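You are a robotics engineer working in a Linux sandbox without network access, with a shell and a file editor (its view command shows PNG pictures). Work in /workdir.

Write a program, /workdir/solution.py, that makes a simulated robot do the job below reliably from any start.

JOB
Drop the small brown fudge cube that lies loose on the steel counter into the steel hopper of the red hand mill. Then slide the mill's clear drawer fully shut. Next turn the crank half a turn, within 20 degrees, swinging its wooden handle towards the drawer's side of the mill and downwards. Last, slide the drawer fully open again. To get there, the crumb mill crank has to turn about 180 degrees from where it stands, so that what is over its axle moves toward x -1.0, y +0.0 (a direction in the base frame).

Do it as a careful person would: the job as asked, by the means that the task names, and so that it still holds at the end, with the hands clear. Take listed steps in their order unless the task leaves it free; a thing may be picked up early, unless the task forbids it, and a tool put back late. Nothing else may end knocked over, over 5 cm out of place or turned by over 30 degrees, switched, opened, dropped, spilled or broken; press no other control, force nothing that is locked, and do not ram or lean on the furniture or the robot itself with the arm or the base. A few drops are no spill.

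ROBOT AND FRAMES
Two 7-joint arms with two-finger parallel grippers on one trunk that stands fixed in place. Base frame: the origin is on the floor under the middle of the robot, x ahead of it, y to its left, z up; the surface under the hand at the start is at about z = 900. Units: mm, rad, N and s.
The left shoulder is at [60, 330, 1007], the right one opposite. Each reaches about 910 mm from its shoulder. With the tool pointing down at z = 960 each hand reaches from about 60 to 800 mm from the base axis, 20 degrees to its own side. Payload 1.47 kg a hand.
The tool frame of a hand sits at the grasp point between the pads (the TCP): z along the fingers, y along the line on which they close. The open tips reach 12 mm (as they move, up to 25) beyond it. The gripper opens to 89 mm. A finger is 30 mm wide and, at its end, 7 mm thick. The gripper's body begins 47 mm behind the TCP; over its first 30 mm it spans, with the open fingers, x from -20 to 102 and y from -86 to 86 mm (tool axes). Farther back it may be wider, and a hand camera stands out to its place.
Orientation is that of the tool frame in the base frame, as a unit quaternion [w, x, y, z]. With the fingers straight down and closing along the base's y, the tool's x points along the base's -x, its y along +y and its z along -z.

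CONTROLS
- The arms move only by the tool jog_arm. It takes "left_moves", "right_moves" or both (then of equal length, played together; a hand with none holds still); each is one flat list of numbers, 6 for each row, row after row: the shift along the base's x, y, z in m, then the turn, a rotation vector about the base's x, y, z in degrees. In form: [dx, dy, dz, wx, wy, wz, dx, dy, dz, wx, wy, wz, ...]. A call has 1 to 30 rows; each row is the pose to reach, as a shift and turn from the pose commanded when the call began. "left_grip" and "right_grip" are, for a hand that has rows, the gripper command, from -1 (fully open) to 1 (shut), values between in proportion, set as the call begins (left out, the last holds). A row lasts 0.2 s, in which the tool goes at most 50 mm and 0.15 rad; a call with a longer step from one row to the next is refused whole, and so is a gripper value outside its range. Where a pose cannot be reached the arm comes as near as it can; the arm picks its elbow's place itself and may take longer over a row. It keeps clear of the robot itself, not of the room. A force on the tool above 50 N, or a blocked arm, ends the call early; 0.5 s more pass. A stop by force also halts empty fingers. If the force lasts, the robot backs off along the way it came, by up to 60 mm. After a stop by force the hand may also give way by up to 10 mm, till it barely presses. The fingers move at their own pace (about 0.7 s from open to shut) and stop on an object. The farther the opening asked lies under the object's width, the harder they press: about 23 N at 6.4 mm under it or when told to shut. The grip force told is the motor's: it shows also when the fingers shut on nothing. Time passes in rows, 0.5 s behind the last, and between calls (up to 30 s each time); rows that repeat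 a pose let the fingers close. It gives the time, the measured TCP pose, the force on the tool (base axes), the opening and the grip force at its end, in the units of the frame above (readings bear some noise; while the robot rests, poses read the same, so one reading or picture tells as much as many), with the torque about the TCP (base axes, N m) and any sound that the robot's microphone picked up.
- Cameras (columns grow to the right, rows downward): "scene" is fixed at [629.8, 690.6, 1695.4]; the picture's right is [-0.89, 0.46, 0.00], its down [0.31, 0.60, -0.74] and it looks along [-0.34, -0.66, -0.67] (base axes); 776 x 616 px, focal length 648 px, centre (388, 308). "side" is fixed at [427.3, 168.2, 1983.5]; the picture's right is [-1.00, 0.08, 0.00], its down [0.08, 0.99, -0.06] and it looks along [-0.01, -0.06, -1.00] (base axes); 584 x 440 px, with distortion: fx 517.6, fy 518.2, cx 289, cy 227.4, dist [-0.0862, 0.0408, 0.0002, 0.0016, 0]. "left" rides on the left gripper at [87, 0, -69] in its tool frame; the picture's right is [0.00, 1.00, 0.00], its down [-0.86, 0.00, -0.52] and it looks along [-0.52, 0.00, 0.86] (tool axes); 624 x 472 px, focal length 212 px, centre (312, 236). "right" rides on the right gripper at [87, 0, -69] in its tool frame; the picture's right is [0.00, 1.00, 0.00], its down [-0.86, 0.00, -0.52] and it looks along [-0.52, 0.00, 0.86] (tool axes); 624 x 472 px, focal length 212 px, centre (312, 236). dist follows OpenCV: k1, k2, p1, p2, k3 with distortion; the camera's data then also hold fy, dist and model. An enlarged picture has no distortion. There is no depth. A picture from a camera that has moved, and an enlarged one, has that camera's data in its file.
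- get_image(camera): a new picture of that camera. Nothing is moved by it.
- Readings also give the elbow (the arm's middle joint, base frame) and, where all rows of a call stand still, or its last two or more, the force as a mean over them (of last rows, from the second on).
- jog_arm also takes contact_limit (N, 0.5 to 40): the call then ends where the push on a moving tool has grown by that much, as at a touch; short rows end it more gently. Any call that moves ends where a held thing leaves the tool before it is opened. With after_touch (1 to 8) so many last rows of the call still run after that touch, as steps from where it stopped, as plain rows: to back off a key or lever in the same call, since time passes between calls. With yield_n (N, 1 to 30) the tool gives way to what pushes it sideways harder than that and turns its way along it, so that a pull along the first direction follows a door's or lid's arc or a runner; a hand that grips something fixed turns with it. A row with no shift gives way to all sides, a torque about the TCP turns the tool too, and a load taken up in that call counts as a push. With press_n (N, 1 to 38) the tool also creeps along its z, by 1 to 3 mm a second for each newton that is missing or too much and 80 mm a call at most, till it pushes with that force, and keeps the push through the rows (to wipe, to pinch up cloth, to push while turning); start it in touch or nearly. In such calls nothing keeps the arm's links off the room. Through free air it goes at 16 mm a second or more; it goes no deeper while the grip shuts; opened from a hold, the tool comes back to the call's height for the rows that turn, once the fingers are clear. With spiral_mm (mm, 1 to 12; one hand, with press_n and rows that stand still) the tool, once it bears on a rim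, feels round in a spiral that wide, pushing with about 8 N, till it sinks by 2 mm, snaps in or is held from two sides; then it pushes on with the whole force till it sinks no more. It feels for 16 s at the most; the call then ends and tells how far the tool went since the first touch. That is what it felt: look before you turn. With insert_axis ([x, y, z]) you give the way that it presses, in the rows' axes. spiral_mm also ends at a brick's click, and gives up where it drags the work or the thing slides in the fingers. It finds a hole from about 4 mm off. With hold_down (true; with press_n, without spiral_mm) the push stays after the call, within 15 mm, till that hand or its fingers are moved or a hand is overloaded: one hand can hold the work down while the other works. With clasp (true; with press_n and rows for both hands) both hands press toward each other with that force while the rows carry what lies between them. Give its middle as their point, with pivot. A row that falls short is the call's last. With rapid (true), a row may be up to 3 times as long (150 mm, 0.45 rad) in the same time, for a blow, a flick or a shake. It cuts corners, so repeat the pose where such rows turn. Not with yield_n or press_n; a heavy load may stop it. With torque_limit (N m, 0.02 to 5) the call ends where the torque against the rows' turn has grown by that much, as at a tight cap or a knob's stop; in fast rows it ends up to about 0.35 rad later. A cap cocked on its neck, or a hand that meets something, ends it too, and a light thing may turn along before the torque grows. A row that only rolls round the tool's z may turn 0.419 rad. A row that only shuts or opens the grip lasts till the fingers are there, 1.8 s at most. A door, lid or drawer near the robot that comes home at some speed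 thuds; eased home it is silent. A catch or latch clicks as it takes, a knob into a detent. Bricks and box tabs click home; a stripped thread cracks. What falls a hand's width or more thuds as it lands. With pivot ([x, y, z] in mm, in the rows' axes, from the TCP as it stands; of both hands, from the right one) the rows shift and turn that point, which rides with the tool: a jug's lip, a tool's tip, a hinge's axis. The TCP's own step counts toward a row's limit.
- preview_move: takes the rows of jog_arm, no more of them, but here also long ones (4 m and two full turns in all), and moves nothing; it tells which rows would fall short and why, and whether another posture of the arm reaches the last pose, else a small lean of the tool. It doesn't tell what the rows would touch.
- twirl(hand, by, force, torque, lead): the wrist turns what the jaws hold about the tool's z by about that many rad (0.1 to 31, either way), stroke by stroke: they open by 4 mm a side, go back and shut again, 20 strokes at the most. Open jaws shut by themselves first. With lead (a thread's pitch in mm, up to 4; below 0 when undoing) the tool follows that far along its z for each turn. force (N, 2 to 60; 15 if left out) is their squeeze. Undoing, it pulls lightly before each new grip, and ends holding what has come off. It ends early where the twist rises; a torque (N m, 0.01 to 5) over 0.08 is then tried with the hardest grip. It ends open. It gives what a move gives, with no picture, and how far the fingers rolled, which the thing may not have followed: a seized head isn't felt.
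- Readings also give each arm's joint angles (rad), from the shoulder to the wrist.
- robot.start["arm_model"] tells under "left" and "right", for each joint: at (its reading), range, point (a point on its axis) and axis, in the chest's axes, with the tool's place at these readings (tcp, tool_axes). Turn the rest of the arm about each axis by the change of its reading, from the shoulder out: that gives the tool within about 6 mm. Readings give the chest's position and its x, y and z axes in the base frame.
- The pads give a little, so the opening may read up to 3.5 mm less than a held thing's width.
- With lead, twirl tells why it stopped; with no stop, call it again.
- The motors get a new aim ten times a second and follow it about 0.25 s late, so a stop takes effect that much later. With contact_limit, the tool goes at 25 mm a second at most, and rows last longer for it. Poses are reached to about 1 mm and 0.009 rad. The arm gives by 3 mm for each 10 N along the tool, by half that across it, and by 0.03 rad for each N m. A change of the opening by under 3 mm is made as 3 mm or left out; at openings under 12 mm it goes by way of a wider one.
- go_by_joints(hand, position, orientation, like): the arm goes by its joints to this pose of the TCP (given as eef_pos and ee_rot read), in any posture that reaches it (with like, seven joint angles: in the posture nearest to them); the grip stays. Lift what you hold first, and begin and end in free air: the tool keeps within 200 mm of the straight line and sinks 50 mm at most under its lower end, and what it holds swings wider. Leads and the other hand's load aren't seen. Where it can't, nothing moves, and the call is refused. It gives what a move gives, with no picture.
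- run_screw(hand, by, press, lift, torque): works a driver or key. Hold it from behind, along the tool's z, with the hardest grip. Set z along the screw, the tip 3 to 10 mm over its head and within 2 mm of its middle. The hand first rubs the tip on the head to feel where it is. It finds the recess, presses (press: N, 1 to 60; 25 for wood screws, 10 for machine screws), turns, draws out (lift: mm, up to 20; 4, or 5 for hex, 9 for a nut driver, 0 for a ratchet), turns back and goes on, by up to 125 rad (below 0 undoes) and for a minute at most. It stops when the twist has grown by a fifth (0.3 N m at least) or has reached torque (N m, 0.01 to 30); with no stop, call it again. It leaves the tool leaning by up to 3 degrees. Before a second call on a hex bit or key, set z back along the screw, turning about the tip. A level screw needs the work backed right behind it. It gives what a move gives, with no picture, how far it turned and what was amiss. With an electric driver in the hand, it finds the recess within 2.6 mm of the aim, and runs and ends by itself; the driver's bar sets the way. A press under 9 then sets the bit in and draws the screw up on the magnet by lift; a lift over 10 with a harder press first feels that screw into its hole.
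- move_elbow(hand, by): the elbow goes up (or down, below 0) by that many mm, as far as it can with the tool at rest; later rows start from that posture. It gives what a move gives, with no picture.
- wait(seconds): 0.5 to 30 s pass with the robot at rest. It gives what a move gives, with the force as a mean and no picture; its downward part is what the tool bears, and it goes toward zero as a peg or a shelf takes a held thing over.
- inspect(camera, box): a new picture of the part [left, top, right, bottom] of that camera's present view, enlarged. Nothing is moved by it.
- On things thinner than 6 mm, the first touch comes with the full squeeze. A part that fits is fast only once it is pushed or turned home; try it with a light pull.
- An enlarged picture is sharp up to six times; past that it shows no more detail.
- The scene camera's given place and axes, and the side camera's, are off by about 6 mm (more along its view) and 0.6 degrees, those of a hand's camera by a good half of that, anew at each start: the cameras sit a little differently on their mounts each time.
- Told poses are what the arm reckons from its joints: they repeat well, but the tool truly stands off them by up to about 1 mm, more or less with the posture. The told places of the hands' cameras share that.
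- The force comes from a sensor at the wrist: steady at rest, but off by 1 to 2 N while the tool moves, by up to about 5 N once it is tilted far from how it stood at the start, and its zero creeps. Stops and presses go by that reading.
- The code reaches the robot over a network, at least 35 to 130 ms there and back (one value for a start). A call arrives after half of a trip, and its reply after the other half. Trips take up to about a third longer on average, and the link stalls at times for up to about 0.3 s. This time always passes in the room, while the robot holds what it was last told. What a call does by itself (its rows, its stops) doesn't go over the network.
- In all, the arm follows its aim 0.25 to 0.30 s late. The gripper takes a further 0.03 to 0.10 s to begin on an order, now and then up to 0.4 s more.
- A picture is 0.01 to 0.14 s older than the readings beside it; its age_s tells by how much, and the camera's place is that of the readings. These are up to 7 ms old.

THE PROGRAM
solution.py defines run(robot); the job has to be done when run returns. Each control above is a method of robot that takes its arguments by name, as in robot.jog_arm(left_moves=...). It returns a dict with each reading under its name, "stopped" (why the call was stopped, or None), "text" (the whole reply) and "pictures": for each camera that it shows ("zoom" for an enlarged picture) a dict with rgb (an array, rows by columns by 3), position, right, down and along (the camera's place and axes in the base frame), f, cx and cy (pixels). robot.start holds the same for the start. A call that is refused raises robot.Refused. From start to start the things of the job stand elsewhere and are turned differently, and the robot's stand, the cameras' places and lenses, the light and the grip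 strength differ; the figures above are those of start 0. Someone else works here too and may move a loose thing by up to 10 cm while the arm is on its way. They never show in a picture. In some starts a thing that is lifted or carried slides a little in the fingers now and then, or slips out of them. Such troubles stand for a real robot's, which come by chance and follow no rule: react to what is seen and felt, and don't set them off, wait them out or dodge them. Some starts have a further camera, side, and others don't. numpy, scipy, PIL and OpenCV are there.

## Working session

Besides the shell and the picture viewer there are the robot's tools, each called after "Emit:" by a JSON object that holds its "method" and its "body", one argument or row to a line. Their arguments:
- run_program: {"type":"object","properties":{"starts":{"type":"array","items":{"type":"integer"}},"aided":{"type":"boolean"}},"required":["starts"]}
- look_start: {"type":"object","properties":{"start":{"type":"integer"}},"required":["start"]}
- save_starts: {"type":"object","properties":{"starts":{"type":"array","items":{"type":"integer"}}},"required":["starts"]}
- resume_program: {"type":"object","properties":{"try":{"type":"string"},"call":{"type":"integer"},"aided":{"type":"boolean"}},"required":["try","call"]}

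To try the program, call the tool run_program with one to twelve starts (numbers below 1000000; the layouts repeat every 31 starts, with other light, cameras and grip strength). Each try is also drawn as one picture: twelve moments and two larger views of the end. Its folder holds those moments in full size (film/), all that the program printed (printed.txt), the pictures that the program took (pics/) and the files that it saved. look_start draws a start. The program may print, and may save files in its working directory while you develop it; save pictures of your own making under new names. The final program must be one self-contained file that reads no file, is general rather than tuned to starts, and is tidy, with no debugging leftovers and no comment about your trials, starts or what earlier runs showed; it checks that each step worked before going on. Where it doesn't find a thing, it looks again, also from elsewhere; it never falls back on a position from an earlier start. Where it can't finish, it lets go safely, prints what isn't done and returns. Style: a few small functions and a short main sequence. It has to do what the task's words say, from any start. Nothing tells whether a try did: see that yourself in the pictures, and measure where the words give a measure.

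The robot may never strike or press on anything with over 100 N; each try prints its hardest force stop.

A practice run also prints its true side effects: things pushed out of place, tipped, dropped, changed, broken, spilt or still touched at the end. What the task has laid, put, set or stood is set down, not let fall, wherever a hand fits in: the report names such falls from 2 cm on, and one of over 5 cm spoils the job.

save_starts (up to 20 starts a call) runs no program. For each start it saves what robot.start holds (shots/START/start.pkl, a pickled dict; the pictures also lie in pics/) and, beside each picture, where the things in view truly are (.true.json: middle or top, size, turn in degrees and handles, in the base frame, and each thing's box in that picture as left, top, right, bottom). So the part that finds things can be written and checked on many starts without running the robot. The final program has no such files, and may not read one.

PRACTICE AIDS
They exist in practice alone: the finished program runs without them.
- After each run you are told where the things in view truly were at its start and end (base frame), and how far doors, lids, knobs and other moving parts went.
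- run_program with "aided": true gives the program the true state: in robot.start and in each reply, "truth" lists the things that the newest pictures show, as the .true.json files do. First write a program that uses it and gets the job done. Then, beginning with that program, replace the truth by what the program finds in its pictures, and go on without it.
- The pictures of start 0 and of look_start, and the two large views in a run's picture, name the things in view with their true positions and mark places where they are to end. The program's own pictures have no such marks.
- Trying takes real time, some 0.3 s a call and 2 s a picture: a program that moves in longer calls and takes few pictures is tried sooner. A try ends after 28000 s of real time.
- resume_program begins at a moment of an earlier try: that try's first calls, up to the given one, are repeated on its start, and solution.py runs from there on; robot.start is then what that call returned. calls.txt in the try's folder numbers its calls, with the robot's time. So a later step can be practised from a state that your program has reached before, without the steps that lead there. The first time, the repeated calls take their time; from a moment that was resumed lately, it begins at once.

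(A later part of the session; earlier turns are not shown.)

```bash
cd /workdir && sed -n 1,420p solution.py
```

```text
"""Drop the fudge cube into the hand mill, shut the drawer, crank half a turn, open the drawer.

Lengths are in mm and angles in degrees, but for joint angles (rad). The mill's frame stands on
the counter under the hopper, with the drawer on its -x side and the crank on its -y side.
"""
from collections import namedtuple
from itertools import product

import cv2
import numpy as np
from scipy.ndimage import map_coordinates
from scipy.optimize import minimize
from scipy.spatial.transform import Rotation

X, Y, Z = np.eye(3)
COUNTER = 900.0
TRAVEL_HEIGHT = COUNTER + 290
HOVER = 85
HOME_JOINTS = [0, -0.4, 0, 1.4, 0, 2.2, -1.57]
TRIES = 12

# The mill, in its own frame. Boxes are (lowest corner, highest corner).
BODY = [((-80, -80, 0), (80, 80, 10)), ((-70, -73, 0), (70, 73, 162)),
        ((-58, -62, 160), (-50, 62, 235)), ((50, -62, 160), (58, 62, 235)),
        ((-58, -62, 160), (58, -54, 235)), ((-58, 54, 160), (58, 62, 235))]
DRAWER = [((-197, -60, 0), (-70, 60, 78))]
CRANK = [((-12, -170, 115), (12, -73, 212))]
WHOLE_MILL = BODY + DRAWER + CRANK
SCREWS = np.array([(-68.5, y, z) for z in (146.5, 101.5) for y in (-61, 61)])
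RED_POINTS = np.array(list(product((-55, 0, 55), (-58, 0, 58), (20, 60, 100, 140))), float)
HOPPER_FLOOR = 165
BAR_SHUT, BAR_OPEN, BAR_HEIGHT = -100, -190, 50
AXLE_HEIGHT, CRANK_RADIUS, HANDLE_RADIUS, HANDLE_SPAN = 130, 70, 11, (-167, -103)
CUBE_SIZES = ((22, 22, 16), (22, 16, 22))

# The hand, in the tool frame. Balls are (x, y, z, radius), with the fingers PICK_OPENING apart.
PICK_OPENING, HOOK_OPENING, FINGER_REACH = 38, 25, 24
WRIST_SETBACK, WRIST_REACH = 247, 715
CAMERA_PLACE = np.array([87, 0, -69])
VIEW_AHEAD = [132, 0, 492, 272]
FINGERS = np.array([(x, s * y, z, r) for s in (-1, 1) for x, y, z, r in (
    (-12, 23, 20, 4), (12, 23, 20, 4), (0, 26, 9, 9), (-7, 29, -18, 10), (7, 29, -18, 10))], float)
HAND = np.array([(x, s * y, z, r) for s in (-1, 1) for x, y, z, r in (
    (0, 45, -35, 9), (0, 60, -47, 9), (-12, 40, -56, 11), (12, 40, -56, 11), (0, 26, -74, 27),
    (0, 19, -108, 34), (0, 5, -150, 44), (0, 0, -195, 45), (0, 0, -250, 50),
    (-45, 7, -90, 16), (-45, 7, -110, 16), (60, 0, -103, 12), (94, 0, -78, 24))], float)
OPEN_HAND = np.vstack([FINGERS, HAND])
SHUT_HAND = np.vstack([FINGERS - np.sign(FINGERS) * [0, PICK_OPENING / 2, 0, 0], HAND])

# The forearm as balls: (from the wrist along the fifth joint's axis, along the sixth's, radius).
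FOREARM = np.array([(0, 0, 56), (0, -55, 50), (-60, -55, 48), (-120, -30, 50), (-190, 0, 56), (-260, 0, 56)], float)

Cube = namedtuple("Cube", "match place yaw size")


class Setback(Exception):
    """A step did not go as it should; it may be tried again."""


# ---------------------------------------------------------------- geometry

def turn(axis, degrees):
    return Rotation.from_rotvec(np.radians(degrees) * np.asarray(axis, float))


def fingers_down(yaw):
    """The tool pointing down; at yaw 0 its camera is on the -x side, at -90 on the +y side."""
    return turn(Z, yaw) * turn(Y, 180)


class Pose(namedtuple("Pose", "p r")):
    """A place and an orientation, in the base frame unless it is put into another with *."""

    def at(self, points):
        return self.p + np.asarray(points, float) @ self.r.as_matrix().T

    def local(self, points):
        return (points - self.p) @ self.r.as_matrix()

    def shifted(self, shift):
        return Pose(self.p + shift, self.r)

    def back(self, distance):
        return Pose(self.at([0, 0, -distance]), self.r)

    def raised(self):
        return Pose(np.r_[self.p[:2], max(self.p[2], TRAVEL_HEIGHT)], self.r)

    def __mul__(self, other):
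        return Pose(self.at(other.p), self.r * other.r)


def holding(point, place, r):
    """The tool pose of orientation r that has this point of the tool frame at that place."""
    return Pose(np.asarray(place, float) - r.apply(point), r)


def steps_along(poses, step):
    """Evenly spaced poses on the straight lines from the first pose through the others."""
    steps = []
    for a, b in zip(poses, poses[1:]):
        shift, twist = b.p - a.p, (b.r * a.r.inv()).as_rotvec()
        count = int(max(np.linalg.norm(shift) / step, np.linalg.norm(twist) / 0.13)) + 1
        steps += [Pose(a.p + shift * k, Rotation.from_rotvec(twist * k) * a.r)
                  for k in np.arange(1, count + 1) / count]
    return steps


def balls_at(pose, balls):
    return np.c_[pose.at(balls[:, :3]), balls[:, 3]]


def gap_to(mill, boxes, balls):
    """The least distance between these balls and these boxes of the mill."""
    low, high = np.array(boxes, float).transpose(1, 0, 2)
    centres = mill.local(balls[:, :3])[:, None]
    outside = np.linalg.norm(centres - np.clip(centres, low, high), axis=2)
    return (outside - balls[:, 3:]).min()


def gap_along(mill, hand, first, last):
    """The least distance between the mill and a hand that goes straight from one pose to the other."""
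    balls = balls_at(first, hand)
    shifts = np.linspace(0, np.r_[last.p - first.p, 0], 9)
    return gap_to(mill, WHOLE_MILL, np.vstack(balls + shifts[:, None]))


# ---------------------------------------------------------------- pictures

def project(pic, points):
    """Column and row of points in a picture; far outside it for points behind the camera."""
    rays = points - pic["position"]
    depth = np.maximum(rays @ pic["along"], 1.0)
    return np.stack([pic["cx"] - 0.5 + pic["f"] * (rays @ pic["right"]) / depth,
                     pic["cy"] - 0.5 + pic["f"] * (rays @ pic["down"]) / depth], axis=-1)


def on_level(pic, pixel, height):
    """The point at this height that a pixel shows."""
    ray = (pic["along"] * pic["f"] + pic["right"] * (pixel[0] + 0.5 - pic["cx"])
           + pic["down"] * (pixel[1] + 0.5 - pic["cy"]))
    return pic["position"] + ray * (height - pic["position"][2]) / min(ray[2], -1e-6)


def sample(pic, image, points):
    return map_coordinates(image, np.moveaxis(project(pic, points)[..., ::-1], -1, 0), order=1)


def hsv(pic):
    """Hue (-180 to 180), saturation and brightness, with the greys' colour cast taken out."""
    rgb = cv2.GaussianBlur(pic["rgb"].astype(np.float32) / 255, (0, 0), 0.7)
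    top, bottom = rgb.max(axis=2), rgb.min(axis=2)
    greys = rgb[(top - bottom < 0.2 * top) & (top > 0.3) & (top < 0.9)]
    if len(greys):
        cast = np.median(greys, axis=0)
        rgb *= cast.mean() / cast
    hue, saturation, value = cv2.split(cv2.cvtColor(rgb, cv2.COLOR_RGB2HSV))
    return (hue + 180) % 360 - 180, saturation, value


def redness(pic):
    hue, saturation, value = hsv(pic)
    return saturation * (abs(hue + 2) < 14) * (value > 0.15)


def brown(pic, least_saturation):
    hue, saturation, value = hsv(pic)
    return ((hue > 11) & (hue < 46) & (saturation > least_saturation) & (value > 0.1)).astype("uint8")


def outline_match(pic, mask, corners):
    """The mask's share inside the outline of a convex solid, less its share just outside."""
    hull = cv2.convexHull(project(pic, corners).astype(np.float32))[:, 0]
    middle = hull.mean(axis=0)
    side = int(min(1.5 * np.ptp(hull, axis=0).max(), 600)) + 3
    patch = cv2.getRectSubPix(mask * 255, (side, side), tuple(middle)) / 255
    inner, outer = (cv2.fillConvexPoly(np.zeros((side, side), "uint8"),
                                       np.int32(16 * ((hull - middle) * k + (side - 1) / 2)), 1, shift=4) > 0
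                    for k in (0.95, 1.45))
    ring = outer & ~inner
    return patch[inner].mean() - patch[ring].sum() / max(ring.sum(), 1)


def red_votes(pics, places):
    """For each place, how much of a mill standing there would look red in the pictures."""
    points = places[:, None] + RED_POINTS
    return sum(sample(pic, np.float32(redness(pic) > 0.4), points).mean(axis=1) for pic in pics)


def mill_roughly(pics):
    places = np.array(list(product(range(250, 950, 10), range(-600, 600, 10), [COUNTER])))
    votes = red_votes(pics, places)
    return Pose(places[votes > votes.max() - 0.05].mean(axis=0), turn(Z, 0)) if votes.max() > 0.4 else None


def mill_by_screws(pic):
    """The mill's pose from the four bare screws in its red front, or None."""
    red = cv2.GaussianBlur(np.minimum(redness(pic), 0.5), (0, 0), 1.5)
    rings = np.array([turn(X, angle).apply(radius * Z) for radius in (2, 6) for angle in range(0, 360, 45)])

    def contrast(x_y_z_yaw):
        """How much redder than each screw's head the paint is on each side of it."""
        points = Pose(x_y_z_yaw[:3], turn(Z, x_y_z_yaw[3])).at(SCREWS[:, None] + rings)
        heads, paint = np.split(sample(pic, red, points), 2, axis=1)
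        return paint - heads.mean(axis=1, keepdims=True)

    _, _, stats, centres = cv2.connectedComponentsWithStats(np.uint8(red < 0.25), connectivity=4)
    holes = [on_level(pic, centre, COUNTER + SCREWS[0, 2]) for centre in centres[stats[:, cv2.CC_STAT_AREA] < 400]]
    fits = []
    for a, b in product(holes, repeat=2):
        yaw = np.degrees(np.arctan2(a[0] - b[0], b[1] - a[1]))
        if abs(yaw) < 45 and abs(np.linalg.norm(b - a) - 2 * SCREWS[1, 1]) < 8:
            first = np.r_[a - turn(Z, yaw).apply(SCREWS[0]), yaw]
            fit = minimize(lambda v: -contrast(v).mean(), first, method="Nelder-Mead",
                           options={"initial_simplex": first + np.eye(5, 4), "xatol": 0.05}).x
            fits.append((np.sort(contrast(fit))[:, :5].mean(axis=1).min(), *fit))
    match, x, y, z, yaw = max(fits, default=np.zeros(5))
    return Pose(np.array([x, y, COUNTER]), turn(Z, yaw)) if match > 0.15 and abs(z - COUNTER) < 20 else None


def cube_corners(place, yaw, size):
    return place + turn(Z, yaw).apply(np.array(list(product((-0.5, 0.5), repeat=3))) * size)


def brown_blobs(pic, height):
    """The brown mask, and where its blobs of about the cube's area would lie at this height."""
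    mask = cv2.morphologyEx(brown(pic, 0.36), cv2.MORPH_CLOSE, np.ones((3, 3), "uint8"))
    _, _, stats, centres = cv2.connectedComponentsWithStats(mask)
    blobs = []
    for area, centre in zip(stats[1:, cv2.CC_STAT_AREA], centres[1:]):
        place = on_level(pic, centre, height)
        outline = cv2.convexHull(project(pic, cube_corners(place, 20, CUBE_SIZES[0])).astype(np.float32))
        if area > 15 and 0.3 < area / (cv2.contourArea(outline) + 1) < 1.8:
            blobs.append(centre)
    return mask, blobs


def cubes_in(pic, mill):
    """What could be the cube on the counter in this picture, the best match first."""
    mask, blobs = brown_blobs(pic, COUNTER + 8)
    cubes = []
    for centre in blobs:
        fits = []
        for size in CUBE_SIZES:
            place = on_level(pic, centre, COUNTER + size[2] / 2)
            if np.linalg.norm(place - mill.p) < 700 and abs(mill.local(place)[:2]).max() > 80:
                fits += [Cube(outline_match(pic, mask, cube_corners(place, yaw, size)), place, yaw, size)
                         for yaw in range(0, 90 if size[0] == size[1] else 180, 4)]
        cubes += sorted(fits, key=lambda cube: -cube.match)[:1]
    return sorted((cube for cube in cubes if cube.match > 0.5), key=lambda cube: -cube.match)


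def cube_in_hopper(pic, mill):
    """Whether a good part of the cube's area, in square mm, is brown on the hopper's floor."""
    floor = mill.at(list(product(range(-38, 39), range(-42, 43), [HOPPER_FLOOR + 8])))
    return sample(pic, brown(pic, 0.36), floor).sum() > 220


def on_crank_circle(angle, y, radius=CRANK_RADIUS):
    return AXLE_HEIGHT * Z + y * Y + turn(-Y, angle).apply(radius * Z)


def crank_angle(pic, mill):
    """How far the wooden handle stands from the top, towards the drawer's side, or None."""
    mask = brown(pic, 0.2)
    rim = np.array([turn(Y, a).apply(HANDLE_RADIUS * Z) for a in range(0, 360, 30)])
    match, angle = max((outline_match(pic, mask, mill.at(np.vstack(
        [on_crank_circle(angle, y) + rim for y in HANDLE_SPAN]))), angle) for angle in range(-90, 270, 2))
    return angle if match > 0.35 else None


def rooms_around(pic, cube):
    """Two functions that tell how far points are, seen from above, from dark things and from any edge."""
    half = 160
    grid = np.stack(np.meshgrid(*[np.arange(-half, half + 1.0)] * 2, [-cube.size[2] / 2], indexing="ij"), -1)
    value, red = (sample(pic, image, cube.place + grid[:, :, 0]) for image in (hsv(pic)[2], redness(pic)))
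    value = cv2.GaussianBlur(cv2.morphologyEx(value, cv2.MORPH_OPEN, np.ones((7, 7))), (0, 0), 1.5)
    away = np.linalg.norm(grid[:, :, 0, :2], axis=2)
    bare = np.median(value[(away > 24) & (away < 45)])
    unknown = (away > 24) & (cv2.dilate(red, np.ones((13, 13))) < 0.4)

    def room_from(things):
        room = cv2.distanceTransform(np.uint8(~(things & unknown)), cv2.DIST_L2, 5)
        return lambda points: map_coordinates(room, (points - cube.place)[:, :2].T + half, order=1)

    return room_from(value < 0.5 * bare), room_from(np.hypot(*np.gradient(value)) > 0.035 * bare)


# ---------------------------------------------------------------- one arm

class Arm:
    """One arm: its readings, its moves, and a model of its joints to check routes beforehand."""

    def __init__(self, robot, name):
        self.robot, self.name = robot, name
        self.side = 1 if name == "left" else -1
        model, chest = robot.start["arm_model"][name], np.array(robot.start["chest position"])
        self.model_angles, self.ranges = np.array(model["at"]), np.array(model["range"])
        self.points, self.axes = model["point"] + chest, np.array(model["axis"])
        self.model_tool = Pose(model["tcp"] + chest, Rotation.from_matrix(np.transpose(model["tool_axes"])))
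        self.home = Pose(np.array([300, 330 * self.side, 1300.0]), fingers_down(90 * self.side))
        self.read(robot.start)

    def read(self, reply):
        self.joints = np.array(reply[f"{self.name}_joint angles"])
        self.width, self.squeeze = reply[f"{self.name}_gripper_width"], reply[f"{self.name}_gripper_force"]
        self.pose = self.aim = Pose(np.array(reply[f"{self.name}_eef_pos"]),
                                    Rotation.from_quat(np.roll(reply[f"{self.name}_ee_rot"], -1)))

    def look(self):
        return self.robot.inspect(camera=self.name, box=VIEW_AHEAD)["pictures"]["zoom"]

    def move(self, route, step=40, opening=None, touch=None):
        """Follow the route; with touch (N), only until so much push is felt. True if it got there."""
        options = {} if touch is None else {"contact_limit": touch}
        if opening is not None:
            options[f"{self.name}_grip"] = float(np.clip(1 - opening / 44.5, -1, 1))
        steps = steps_along([self.aim, *route], step)
        for first in range(0, len(steps), 30):
            rows = steps[first:first + 30]
            options[f"{self.name}_moves"] = [float(v) for row in rows for v in np.r_[
                (row.p - self.aim.p) / 1000, (row.r * self.aim.r.inv()).as_rotvec(degrees=True)]]
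            reply = self.robot.jog_arm(**options)
            self.read(reply)
            if reply["stopped"] or np.linalg.norm(self.pose.p - rows[-1].p) > 5:
                return False
            self.aim = rows[-1]
        return True

    def go(self, route, **options):
        if not self.move(route, **options):
            raise Setback(f"the {self.name} arm was stopped on its way")

    def grip(self, opening):
        self.move([self.aim] * 3, opening=opening)

    def holds(self):
        return self.squeeze > 1.2 and self.width > 10

    def park(self):
        """Rise over everything and go home, elbow up and with room for the wrist to turn."""
        if self.pose.p[2] < TRAVEL_HEIGHT - 10:
            upright = -self.pose.r.apply(Z)[2]
            self.move([self.aim.back((TRAVEL_HEIGHT - self.pose.p[2]) / max(upright, 0.5))])
        if np.linalg.norm(self.pose.p - self.home.p) > 10 or abs(self.joints[6] - HOME_JOINTS[6]) > 0.5:
            try:
                self.read(self.robot.go_by_joints(hand=self.name, position=self.home.p.tolist(), like=HOME_JOINTS,
                                                  orientation=np.roll(self.home.r.as_quat(), 1).tolist()))
            except self.robot.Refused:
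                self.move([self.aim.raised(), self.home])

    def linkage(self, joints):
        """The tool's pose, and a point on each joint's axis with its direction."""
        turns = Rotation.from_rotvec(self.axes * (joints - self.model_angles)[:, None]).as_matrix()
        r, shift, points, axes = np.eye(3), np.zeros(3), [], []
        for joint_turn, point, axis in zip(turns, self.points, self.axes):
            points.append(r @ point + shift)
            axes.append(r @ axis)
            r, shift = r @ joint_turn, shift + r @ (point - joint_turn @ point)
        return Pose(shift, Rotation.from_matrix(r)) * self.model_tool, np.array(points), np.array(axes)

    def solve(self, pose, joints):
        """Joint angles near the given ones that reach the pose with some to spare, or None."""
        for _ in range(12):
            tool, points, axes = self.linkage(joints)
            error = np.r_[(pose.p - tool.p) / 300, (pose.r * tool.r.inv()).as_rotvec()]
            if np.linalg.norm(error) < 0.003:
                spare = min((joints - self.ranges[:, 0]).min(), (self.ranges[:, 1] - joints).min())
                straight = joints[3] < 0.6 or joints[5] < 0.25
                return joints if spare > 0.15 and not straight else None
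            jacobian = np.c_[np.cross(axes, tool.p - points) / 300, axes].T
            joints = joints + jacobian.T @ np.linalg.solve(jacobian @ jacobian.T + 1e-3 * np.eye(6), error)
        return None

    def can_follow(self, route, mill, boxes, hand):
        if any(np.linalg.norm(pose.back(WRIST_SETBACK).p - self.points[0]) > WRIST_REACH for pose in route):
            return False
        joints = self.joints
        for pose in steps_along([self.pose, *route], 30):
            joints = self.solve(pose, joints)
            if joints is None:
                return False
            _, points, axes = self.linkage(joints)
            forearm = np.c_[points[5] + FOREARM[:, :2] @ axes[4:6], FOREARM[:, 2]]
            if gap_to(mill, boxes, np.vstack([balls_at(pose, hand), forearm])) < 3:
                return False
            if (pose.at(HAND[:, :3])[:, 2] - HAND[:, 3]).min() < COUNTER + 15:
                return False
        return True

    def choose(self, routes, mill, to_touch=False):
        """The first of the routes that is within reach and keeps clear of the mill, or None.

        With to_touch, the fingers and the mill's moving parts need not keep clear.
        """
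        boxes, hand = (BODY, HAND) if to_touch else (WHOLE_MILL, OPEN_HAND)
        return next((route for route in routes if self.can_follow(route, mill, boxes, hand)), None)

    def leaning(self, place, lean, yaw):
        """Fingers down, leant towards the shoulder; yaw turns the camera from there inwards."""
        away = place - self.points[0]
        bearing = np.degrees(np.arctan2(away[1], away[0]))
        return turn(Z, bearing) * turn(-Y, lean) * fingers_down(yaw * self.side)


# ---------------------------------------------------------------- routes

def need(thing, lack):
    if thing is None:
        raise Setback(lack)
    return thing


def top_views(arm, place, distance):
    """Routes to poses from which the hand's camera looks down on a place."""
    for lean, yaw in product((0, 15, 30, 45), (90, 50, 130)):
        eye = place - distance * arm.leaning(place, lean / 3, yaw).apply(Z)
        r = arm.leaning(place, lean, yaw)
        yield [arm.pose.raised(), holding(CAMERA_PLACE - 25 * X, eye, r).raised()]
```

```bash
cd /workdir && sed -n 420,790p solution.py
```

```text
def front_views(arm, mill, eye):
    """Routes to poses with the hand's camera at this place of the mill's frame, looking ahead."""
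    for lean in (30, 40, 20):
        yield [arm.pose.raised(), mill * holding(CAMERA_PLACE, eye, turn(-Y, lean) * fingers_down(-90))]


def grasp_pose(cube, yaw, tilt, roll):
    """Fingers astride the cube, their lowest corner just over the counter."""
    r = fingers_down(yaw) * turn(X, roll) * turn(Y, tilt)
    tips = r.apply([(x, y, FINGER_REACH) for x in (-15, 15) for y in (-26, 26)])
    pose = holding([-tilt / 4, 0, 17], cube.place, r)
    return Pose(np.r_[pose.p[:2], COUNTER + 2.5 - tips[:, 2].min()], r)


def alike(a, b):
    """Whether two grasps put the fingers in much the same places."""
    across, along = np.sum(a.r.apply([Y, Z]) * b.r.apply([Y, Z]), axis=1)
    return np.linalg.norm(a.p - b.p) < 20 and abs(across) > 0.9 and along > 0.9


def ways_down(arm, mill, hand, goal):
    """Routes that end along the fingers at a low pose, coming from straight above or from nearer the robot."""
    hover = goal.back(HOVER)
    for nearer in (0, 150):
        high = hover.shifted(-nearer * X).raised()
        if gap_along(mill, hand, high, hover) > 14:
            yield [arm.pose.raised(), high, hover, goal]


def pick_routes(arm, mill, cube, rooms):
    """Routes down to the cube, the most upright, square and roomy first."""
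    rated = []
    for yaw, skew, tilt, roll in product(range(0, 360, 90), (0, -16, 16, -32, 32, 45),
                                         range(-30, 51, 10), range(-20, 21, 10)):
        if roll and abs(skew) + abs(roll) > 30:
            continue
        grasp = grasp_pose(cube, cube.yaw + yaw + skew, tilt, roll)
        gap = gap_along(mill, OPEN_HAND, grasp.back(HOVER), grasp)
        if gap > 3:
            balls = balls_at(grasp, OPEN_HAND)
            lows = (balls[balls[:, 2] - balls[:, 3] < COUNTER + height] for height in (75, 58))
            dark_gap, edge_gap = ((room(low[:, :3]) - low[:, 3]).min() for room, low in zip(rooms, lows))
            cost = (0.3 * abs(tilt) + 0.7 * abs(roll) + skew ** 2 / 28 + (grasp.r * arm.home.r.inv()).magnitude()
                    - min(gap, 14) - min(dark_gap, 15) - 0.4 * min(edge_gap, 10))
            rated.append((cost, grasp))
    for _, grasp in sorted(rated, key=lambda pair: pair[0]):
        yield from ways_down(arm, mill, OPEN_HAND, grasp)


def roomy_shifts(mill, cube, rooms):
    """The few short shifts over the counter that give the cube the most room, best towards the robot."""
    def room_at(place):
        return min(gap_to(mill, WHOLE_MILL, np.c_[[place], 0]), 45, *(room([place])[0] for room in rooms))

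    shifts = [turn(Z, bearing).apply(45 * X) for bearing in range(0, 360, 30)]
    return sorted(shifts, key=lambda shift: 0.1 * shift[0] - sum(
        room_at(cube.place + part * shift) for part in (0.6, 1, 1.4)))[:5]


def drag_routes(arm, mill, cube, rooms):
    """Routes that bring the shut fingertips just over the cube's top, and from there to where there is room."""
    for away, outward, lean, bearing, yaw in product(roomy_shifts(mill, cube, rooms), (0, 0.1), range(0, 41, 10),
                                                     range(0, 360, 30), range(0, 360, 30)):
        r = turn(Z, bearing) * turn(Y, lean) * fingers_down(yaw)
        lowest = np.sign(r.inv().apply(-Z).round(2)) * [15, 7, FINGER_REACH]
        over = holding(lowest, cube.place + outward * away + (cube.size[2] / 2 + 8) * Z, r)
        touch = over.shifted(-8 * Z)
        if min(gap_along(mill, SHUT_HAND, touch, end) for end in (over.back(HOVER), touch.shifted(away))) > 4:
            yield from ([*route, over.shifted(away)] for route in ways_down(arm, mill, SHUT_HAND, over))


def carry_routes(arm, mill, side):
    """Routes up beside the mill, away from the open drawer, and down into the hopper's mouth."""
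    yaws = sorted(range(0, 271, 30),
                  key=lambda yaw: (arm.leaning(mill.p, 0, yaw) * arm.pose.r.inv()).magnitude())
    for lean, drop in ((0, 18), (15, 18), (15, 28), (22, 28), (30, 18), (30, 28), (40, 28), (35, 38), (50, 38)):
        for (x, y), yaw in product(((0, 160), (-90, 150), (-40, 220), (-170, 190)), yaws):
            r = arm.leaning(mill.p, lean, yaw)
            inside = holding([0, 0, 19], mill.at([0, 0, HOPPER_FLOOR + 8 + drop]), r)
            above = inside.shifted((58 - drop) * Z).back(40)
            yield [above.shifted(mill.r.apply([x, side * y, 0])), above, inside]


def reaches_hopper(arm, mill):
    return arm.choose(([arm.pose.raised(), *route[1:]] for route in carry_routes(arm, mill, 1)), mill)


def drawer_routes(arm, mill, entry, end, height):
    """Routes that set one fingertip down at entry and slide it along the runner to end."""
    for slant, lean in product((0, 15, -15, 25, -25), (40, 45, 35, 50)):
        r = turn(-Y, lean) * fingers_down(90 * arm.side) * turn(Y, slant)
        tip = [-slant / 3, -arm.side * HOOK_OPENING / 2, FINGER_REACH]
        start, stop = (mill * holding(tip, [x, 0, height], r) for x in (entry, end))
        yield [start.back(45), start, stop, stop.back(70)]


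def crank_routes(mill, start, end):
    """Routes on which the shut fingertips follow the handle round its circle, pushing it."""
    lag = 15 * np.sign(end - start)
    angles = [*np.linspace(start - 2 * lag, end - 0.8 * lag, int(abs(end - start) / 6) + 4), end - 1.6 * lag]
    for lean, slant in ((10, 40), (20, 35), (30, 30), (35, 25)):
        r = turn(-Y, lean) * turn(X, slant) * fingers_down(-90)
        arc = [mill * holding([-10.5, 0, 19.6], on_crank_circle(angle, -140, CRANK_RADIUS + 3), r)
               for angle in angles]
        yield [arc[0].back(80), *arc, arc[-1].back(110)]


# ---------------------------------------------------------------- the job

def take_cube(arm, grasp):
    """Go down round the cube and close, a little further each time, until it is gently held."""
    arm.go([grasp], step=5, touch=5)
    slope = abs(grasp.r.apply(Y)[2])
    opening = 29 + 4 * slope
    arm.move([grasp.shifted(-7 * slope * Z)] * 3, step=0.5, opening=opening, touch=3)
    while arm.squeeze < 2.5:
        if arm.squeeze > 0.6:
            arm.grip(opening + 4)  # a small change of the opening has to go by way of a wider one
            opening -= 0.9
        else:
            opening -= 3.05
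        if opening < 11:
            raise Setback("the fingers missed the cube")
        arm.grip(opening)


def put_back(arm, grasp):
    """Set the held cube down where it was taken from."""
    hover = grasp.back(HOVER)
    if arm.pose.p[2] > hover.p[2] + 20:
        arm.move([arm.pose.raised(), hover.raised(), hover], step=25)
    arm.move([grasp], step=5, touch=4)
    arm.grip(PICK_OPENING)


def feel_stop(arm, expected, way):
    """Creep on until two touches in a row come at one place; give how far that is past the expected pose."""
    touches = []
    while len(touches) < 6 and not arm.move([expected.shifted(16 * way)], step=1, touch=4):
        touches.append((arm.pose.p - expected.p) @ way)
        arm.go([expected.shifted((touches[-1] - 5) * way)], step=2.5)
        if len(touches) > 1 and abs(touches[-1] - touches[-2]) < 2.5:
            return touches[-1]
    return np.inf


class Job:
    def __init__(self, robot):
        self.robot = robot
        self.left, self.right = Arm(robot, "left"), Arm(robot, "right")
        self.overview = [pic for pic in robot.start["pictures"].values() if "dist" not in pic]
        self.mill = mill_roughly(self.overview)
        self.cube_places, self.tried_grasps = [], []
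        self.crank_goal = None
        self.drawer_is_shut = False
        self.felt_offset = np.zeros(3)

    def park(self):
        self.left.park()
        self.right.park()

    def nearest_first(self, place):
        return sorted((self.left, self.right), key=lambda arm: np.linalg.norm(place - arm.points[0]))

    def assign(self, arms, routes_of, to_touch=False):
        """The first arm that can follow one of its routes, with that route, or None; the other arm is parked."""
        for arm in arms:
            route = arm.choose(routes_of(arm), self.mill, to_touch)
            if route:
                (self.right if arm is self.left else self.left).park()
                return arm, route
        return None

    def look_round(self, *cameras):
        return [self.robot.get_image(camera=name)["pictures"][name] for name in cameras]

    def view_from_front(self, eye):
        """A close picture from this place of the mill's frame, or None."""
        route = self.mill and self.right.choose(front_views(self.right, self.mill, eye), self.mill)
        if route:
            self.right.go(route)
        return route and self.right.look()

    def view_from_above(self, place, distance):
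        """The arm that now looks down on the place, or None."""
        choice = self.assign(self.nearest_first(place), lambda arm: top_views(arm, place, distance))
        if choice is None:
            return None
        arm, route = choice
        arm.go(route)
        return arm

    def locate_mill(self):
        """Find the mill afresh by its screws, corrected by what the touch on the shut drawer has told."""
        for eye in ((-280, 30, 300), (-290, 0, 370), (-250, 40, 340)):
            self.park()
            expected, pic = self.mill, self.view_from_front(eye)
            found = pic and mill_by_screws(pic)
            if found and np.linalg.norm(found.p - expected.p) < 40:
                self.mill = found.shifted(self.felt_offset)
                return
            self.mill = found or mill_roughly(self.look_round("scene", "left", "right")) or expected
        raise Setback("the mill was not found")

    def hopper_is_fed(self):
        arm = self.view_from_above(self.mill.at([0, 0, HOPPER_FLOOR]), 195)
        return cube_in_hopper(need(arm, "the hopper is out of reach").look(), self.mill)

    def find_cube(self):
        """The cube as seen from above, with that picture: at the likely places first, then all round."""
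        pics, self.overview = self.overview or self.look_round("scene", "left", "right"), None
        sightings = [cube for pic in pics for cube in cubes_in(pic, self.mill)]
        likely = sorted(sightings, key=lambda cube: -sum(
            other.match ** 4 for other in sightings if np.linalg.norm(other.place - cube.place) < 30))
        places = [cube.place for cube in likely[:3]] + [self.mill.at([x, y, 8]) for x, y in (
            (-60, 190), (120, 170), (-100, 420), (-150, -170), (100, -170))]
        for _ in range(10):
            if not places:
                break
            place = places.pop(0)
            arm = self.view_from_above(place, 350)
            if arm:
                pic = arm.look()
                for cube in cubes_in(pic, self.mill)[:1] or cubes_in(*self.look_round(arm.name), self.mill)[:1]:
                    if np.linalg.norm(cube.place - place) > 45:
                        places.insert(0, cube.place)
                    elif cube.match > 0.77:
                        return cube, pic
        raise Setback("the cube was not found")

    def draw_aside(self, cube, rooms):
        """Draw the cube into the open with the fingertips lightly on its top."""
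        arm, (*approach, over, aside) = need(
            self.assign(self.nearest_first(cube.place), lambda arm: drag_routes(arm, self.mill, cube, rooms),
                        to_touch=True), "the cube is out of reach")
        arm.go(approach, opening=0)
        arm.go([over], step=5, touch=3)
        arm.move([over.shifted(-14 * Z)], step=0.8, touch=2)
        down = (arm.pose.p[2] - over.p[2] - 1.6) * Z
        arm.go([over.shifted(down), aside.shifted(down)], step=4, touch=8)
        arm.go([aside], step=4)

    def hover_over_cube(self):
        """Bring an arm that also reaches the hopper over the cube; give the arm and a grasp not yet tried.

        Where there is no such grasp, or two have failed at this place, the cube is drawn aside instead.
        """
        cube, pic = self.find_cube()
        rooms = rooms_around(pic, cube)
        self.cube_places.append(cube.place)
        visits = sum(np.linalg.norm(place - cube.place) < 15 for place in self.cube_places)
        choice = visits % 3 and self.assign(
            (arm for arm in self.nearest_first(cube.place) if reaches_hopper(arm, self.mill)),
            lambda arm: (route for route in pick_routes(arm, self.mill, cube, rooms)
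                         if not any(alike(route[-1], tried) for tried in self.tried_grasps)))
        if not choice:
            self.draw_aside(cube, rooms)
            raise Setback("the cube could not be taken where it lay, and was drawn aside")
        arm, (*approach, grasp) = choice
        self.tried_grasps.append(grasp)
        arm.go(approach, opening=PICK_OPENING)
        for seen in cubes_in(arm.look(), self.mill):
            shift = (seen.place - cube.place) * [1, 1, 0]
            if np.linalg.norm(shift) < 20:
                grasp = grasp.shifted(shift) if seen.match > 0.7 else grasp
                need(arm.choose([[grasp]], self.mill, to_touch=True), "there is no clear way down to the cube")
                return arm, grasp
        raise Setback("the cube is no longer where it was")

    def feed_hopper(self):
        self.locate_mill()
        if self.tried_grasps and self.hopper_is_fed():
            return
        arm, grasp = self.hover_over_cube()
        routes = carry_routes(arm, self.mill, np.sign(self.mill.local(grasp.p)[1]))
        beside, above, inside = need(arm.choose(routes, self.mill), "there is no way into the hopper")
        take_cube(arm, grasp)
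        try:
            arm.go([grasp.back(HOVER), beside, above], step=25)
            arm.go([inside], step=5, touch=6)
        except (Setback, self.robot.Refused):
            if arm.holds():
                put_back(arm, grasp)
            raise
        arm.grip(arm.width + 8)
        arm.go([above])
        if not self.hopper_is_fed():
            raise Setback("the cube is not in the hopper")

    def slide_drawer(self, entry, end, height, tolerance):
        """Slide the drawer to its stop with one fingertip; give the shift from end to where that was felt."""
        self.locate_mill()
        arm, (above, start, stop, _) = need(
            self.assign((self.right, self.left), lambda arm: drawer_routes(arm, self.mill, entry, end, height),
                        to_touch=True), "the drawer is out of reach")
        way = self.mill.r.apply(X) * np.sign(end - entry)
        arm.go([above], opening=HOOK_OPENING)
        arm.go([start], step=5, touch=5)
        arm.move([stop.shifted(-12 * way)], step=5, touch=6)
        miss = feel_stop(arm, stop, way)
        arm.go([arm.aim.back(70)], step=15)
        if abs(miss) > tolerance:
            raise Setback("the drawer did not meet its stop")
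        return miss * way

    def shut_drawer(self):
        self.felt_offset += self.slide_drawer(BAR_OPEN - 24, BAR_SHUT - 10, BAR_HEIGHT - 12, tolerance=12)
        self.drawer_is_shut = True

    def open_drawer(self):
        """The finger hooks the bar from a known place, so a drawer left part way is shut again first."""
        if not self.drawer_is_shut:
            self.shut_drawer()
        self.drawer_is_shut = False
        self.slide_drawer(BAR_SHUT + 17, BAR_OPEN + 12, BAR_HEIGHT - 6, tolerance=6)

    def read_crank(self):
        for eye in ((-130, -120, 370), (-190, -130, 350)):
            pic = self.view_from_front(eye)
            angle = pic and crank_angle(pic, self.mill.shifted(-self.felt_offset))
            if angle is not None:
                return angle
        raise Setback("the crank's handle was not found")

    def turn_crank(self):
        self.locate_mill()
        arm, angle = self.right, self.read_crank()
        if self.crank_goal is None:
            self.crank_goal = angle + 180
        if abs(angle - self.crank_goal) > 10:
            above, behind, *arc, clear = need(
                arm.choose(crank_routes(self.mill, angle, self.crank_goal), self.mill, to_touch=True),
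                "the crank is out of reach")
            arm.go([above], opening=0)
            arm.go([behind], step=5, touch=5)
            arm.go(arc, step=5, touch=12)
            arm.go([clear])
            if abs(self.read_crank() - self.crank_goal) > 10:
                raise Setback("the crank is not at half a turn")


def succeeds(job, step):
    for _ in range(TRIES):
        try:
            step()
            return True
        except (Setback, job.robot.Refused) as trouble:
            print(f"{step.__name__}: {trouble}")
            job.park()
    return False


def run(robot):
    job = Job(robot)
    job.park()
    steps = [job.feed_hopper, job.shut_drawer, job.turn_crank, job.open_drawer]
    while steps and succeeds(job, steps[0]):
        steps.pop(0)
    job.park()
    print("Not done: " + ", ".join(step.__name__ for step in steps) if steps else "Done.")
```

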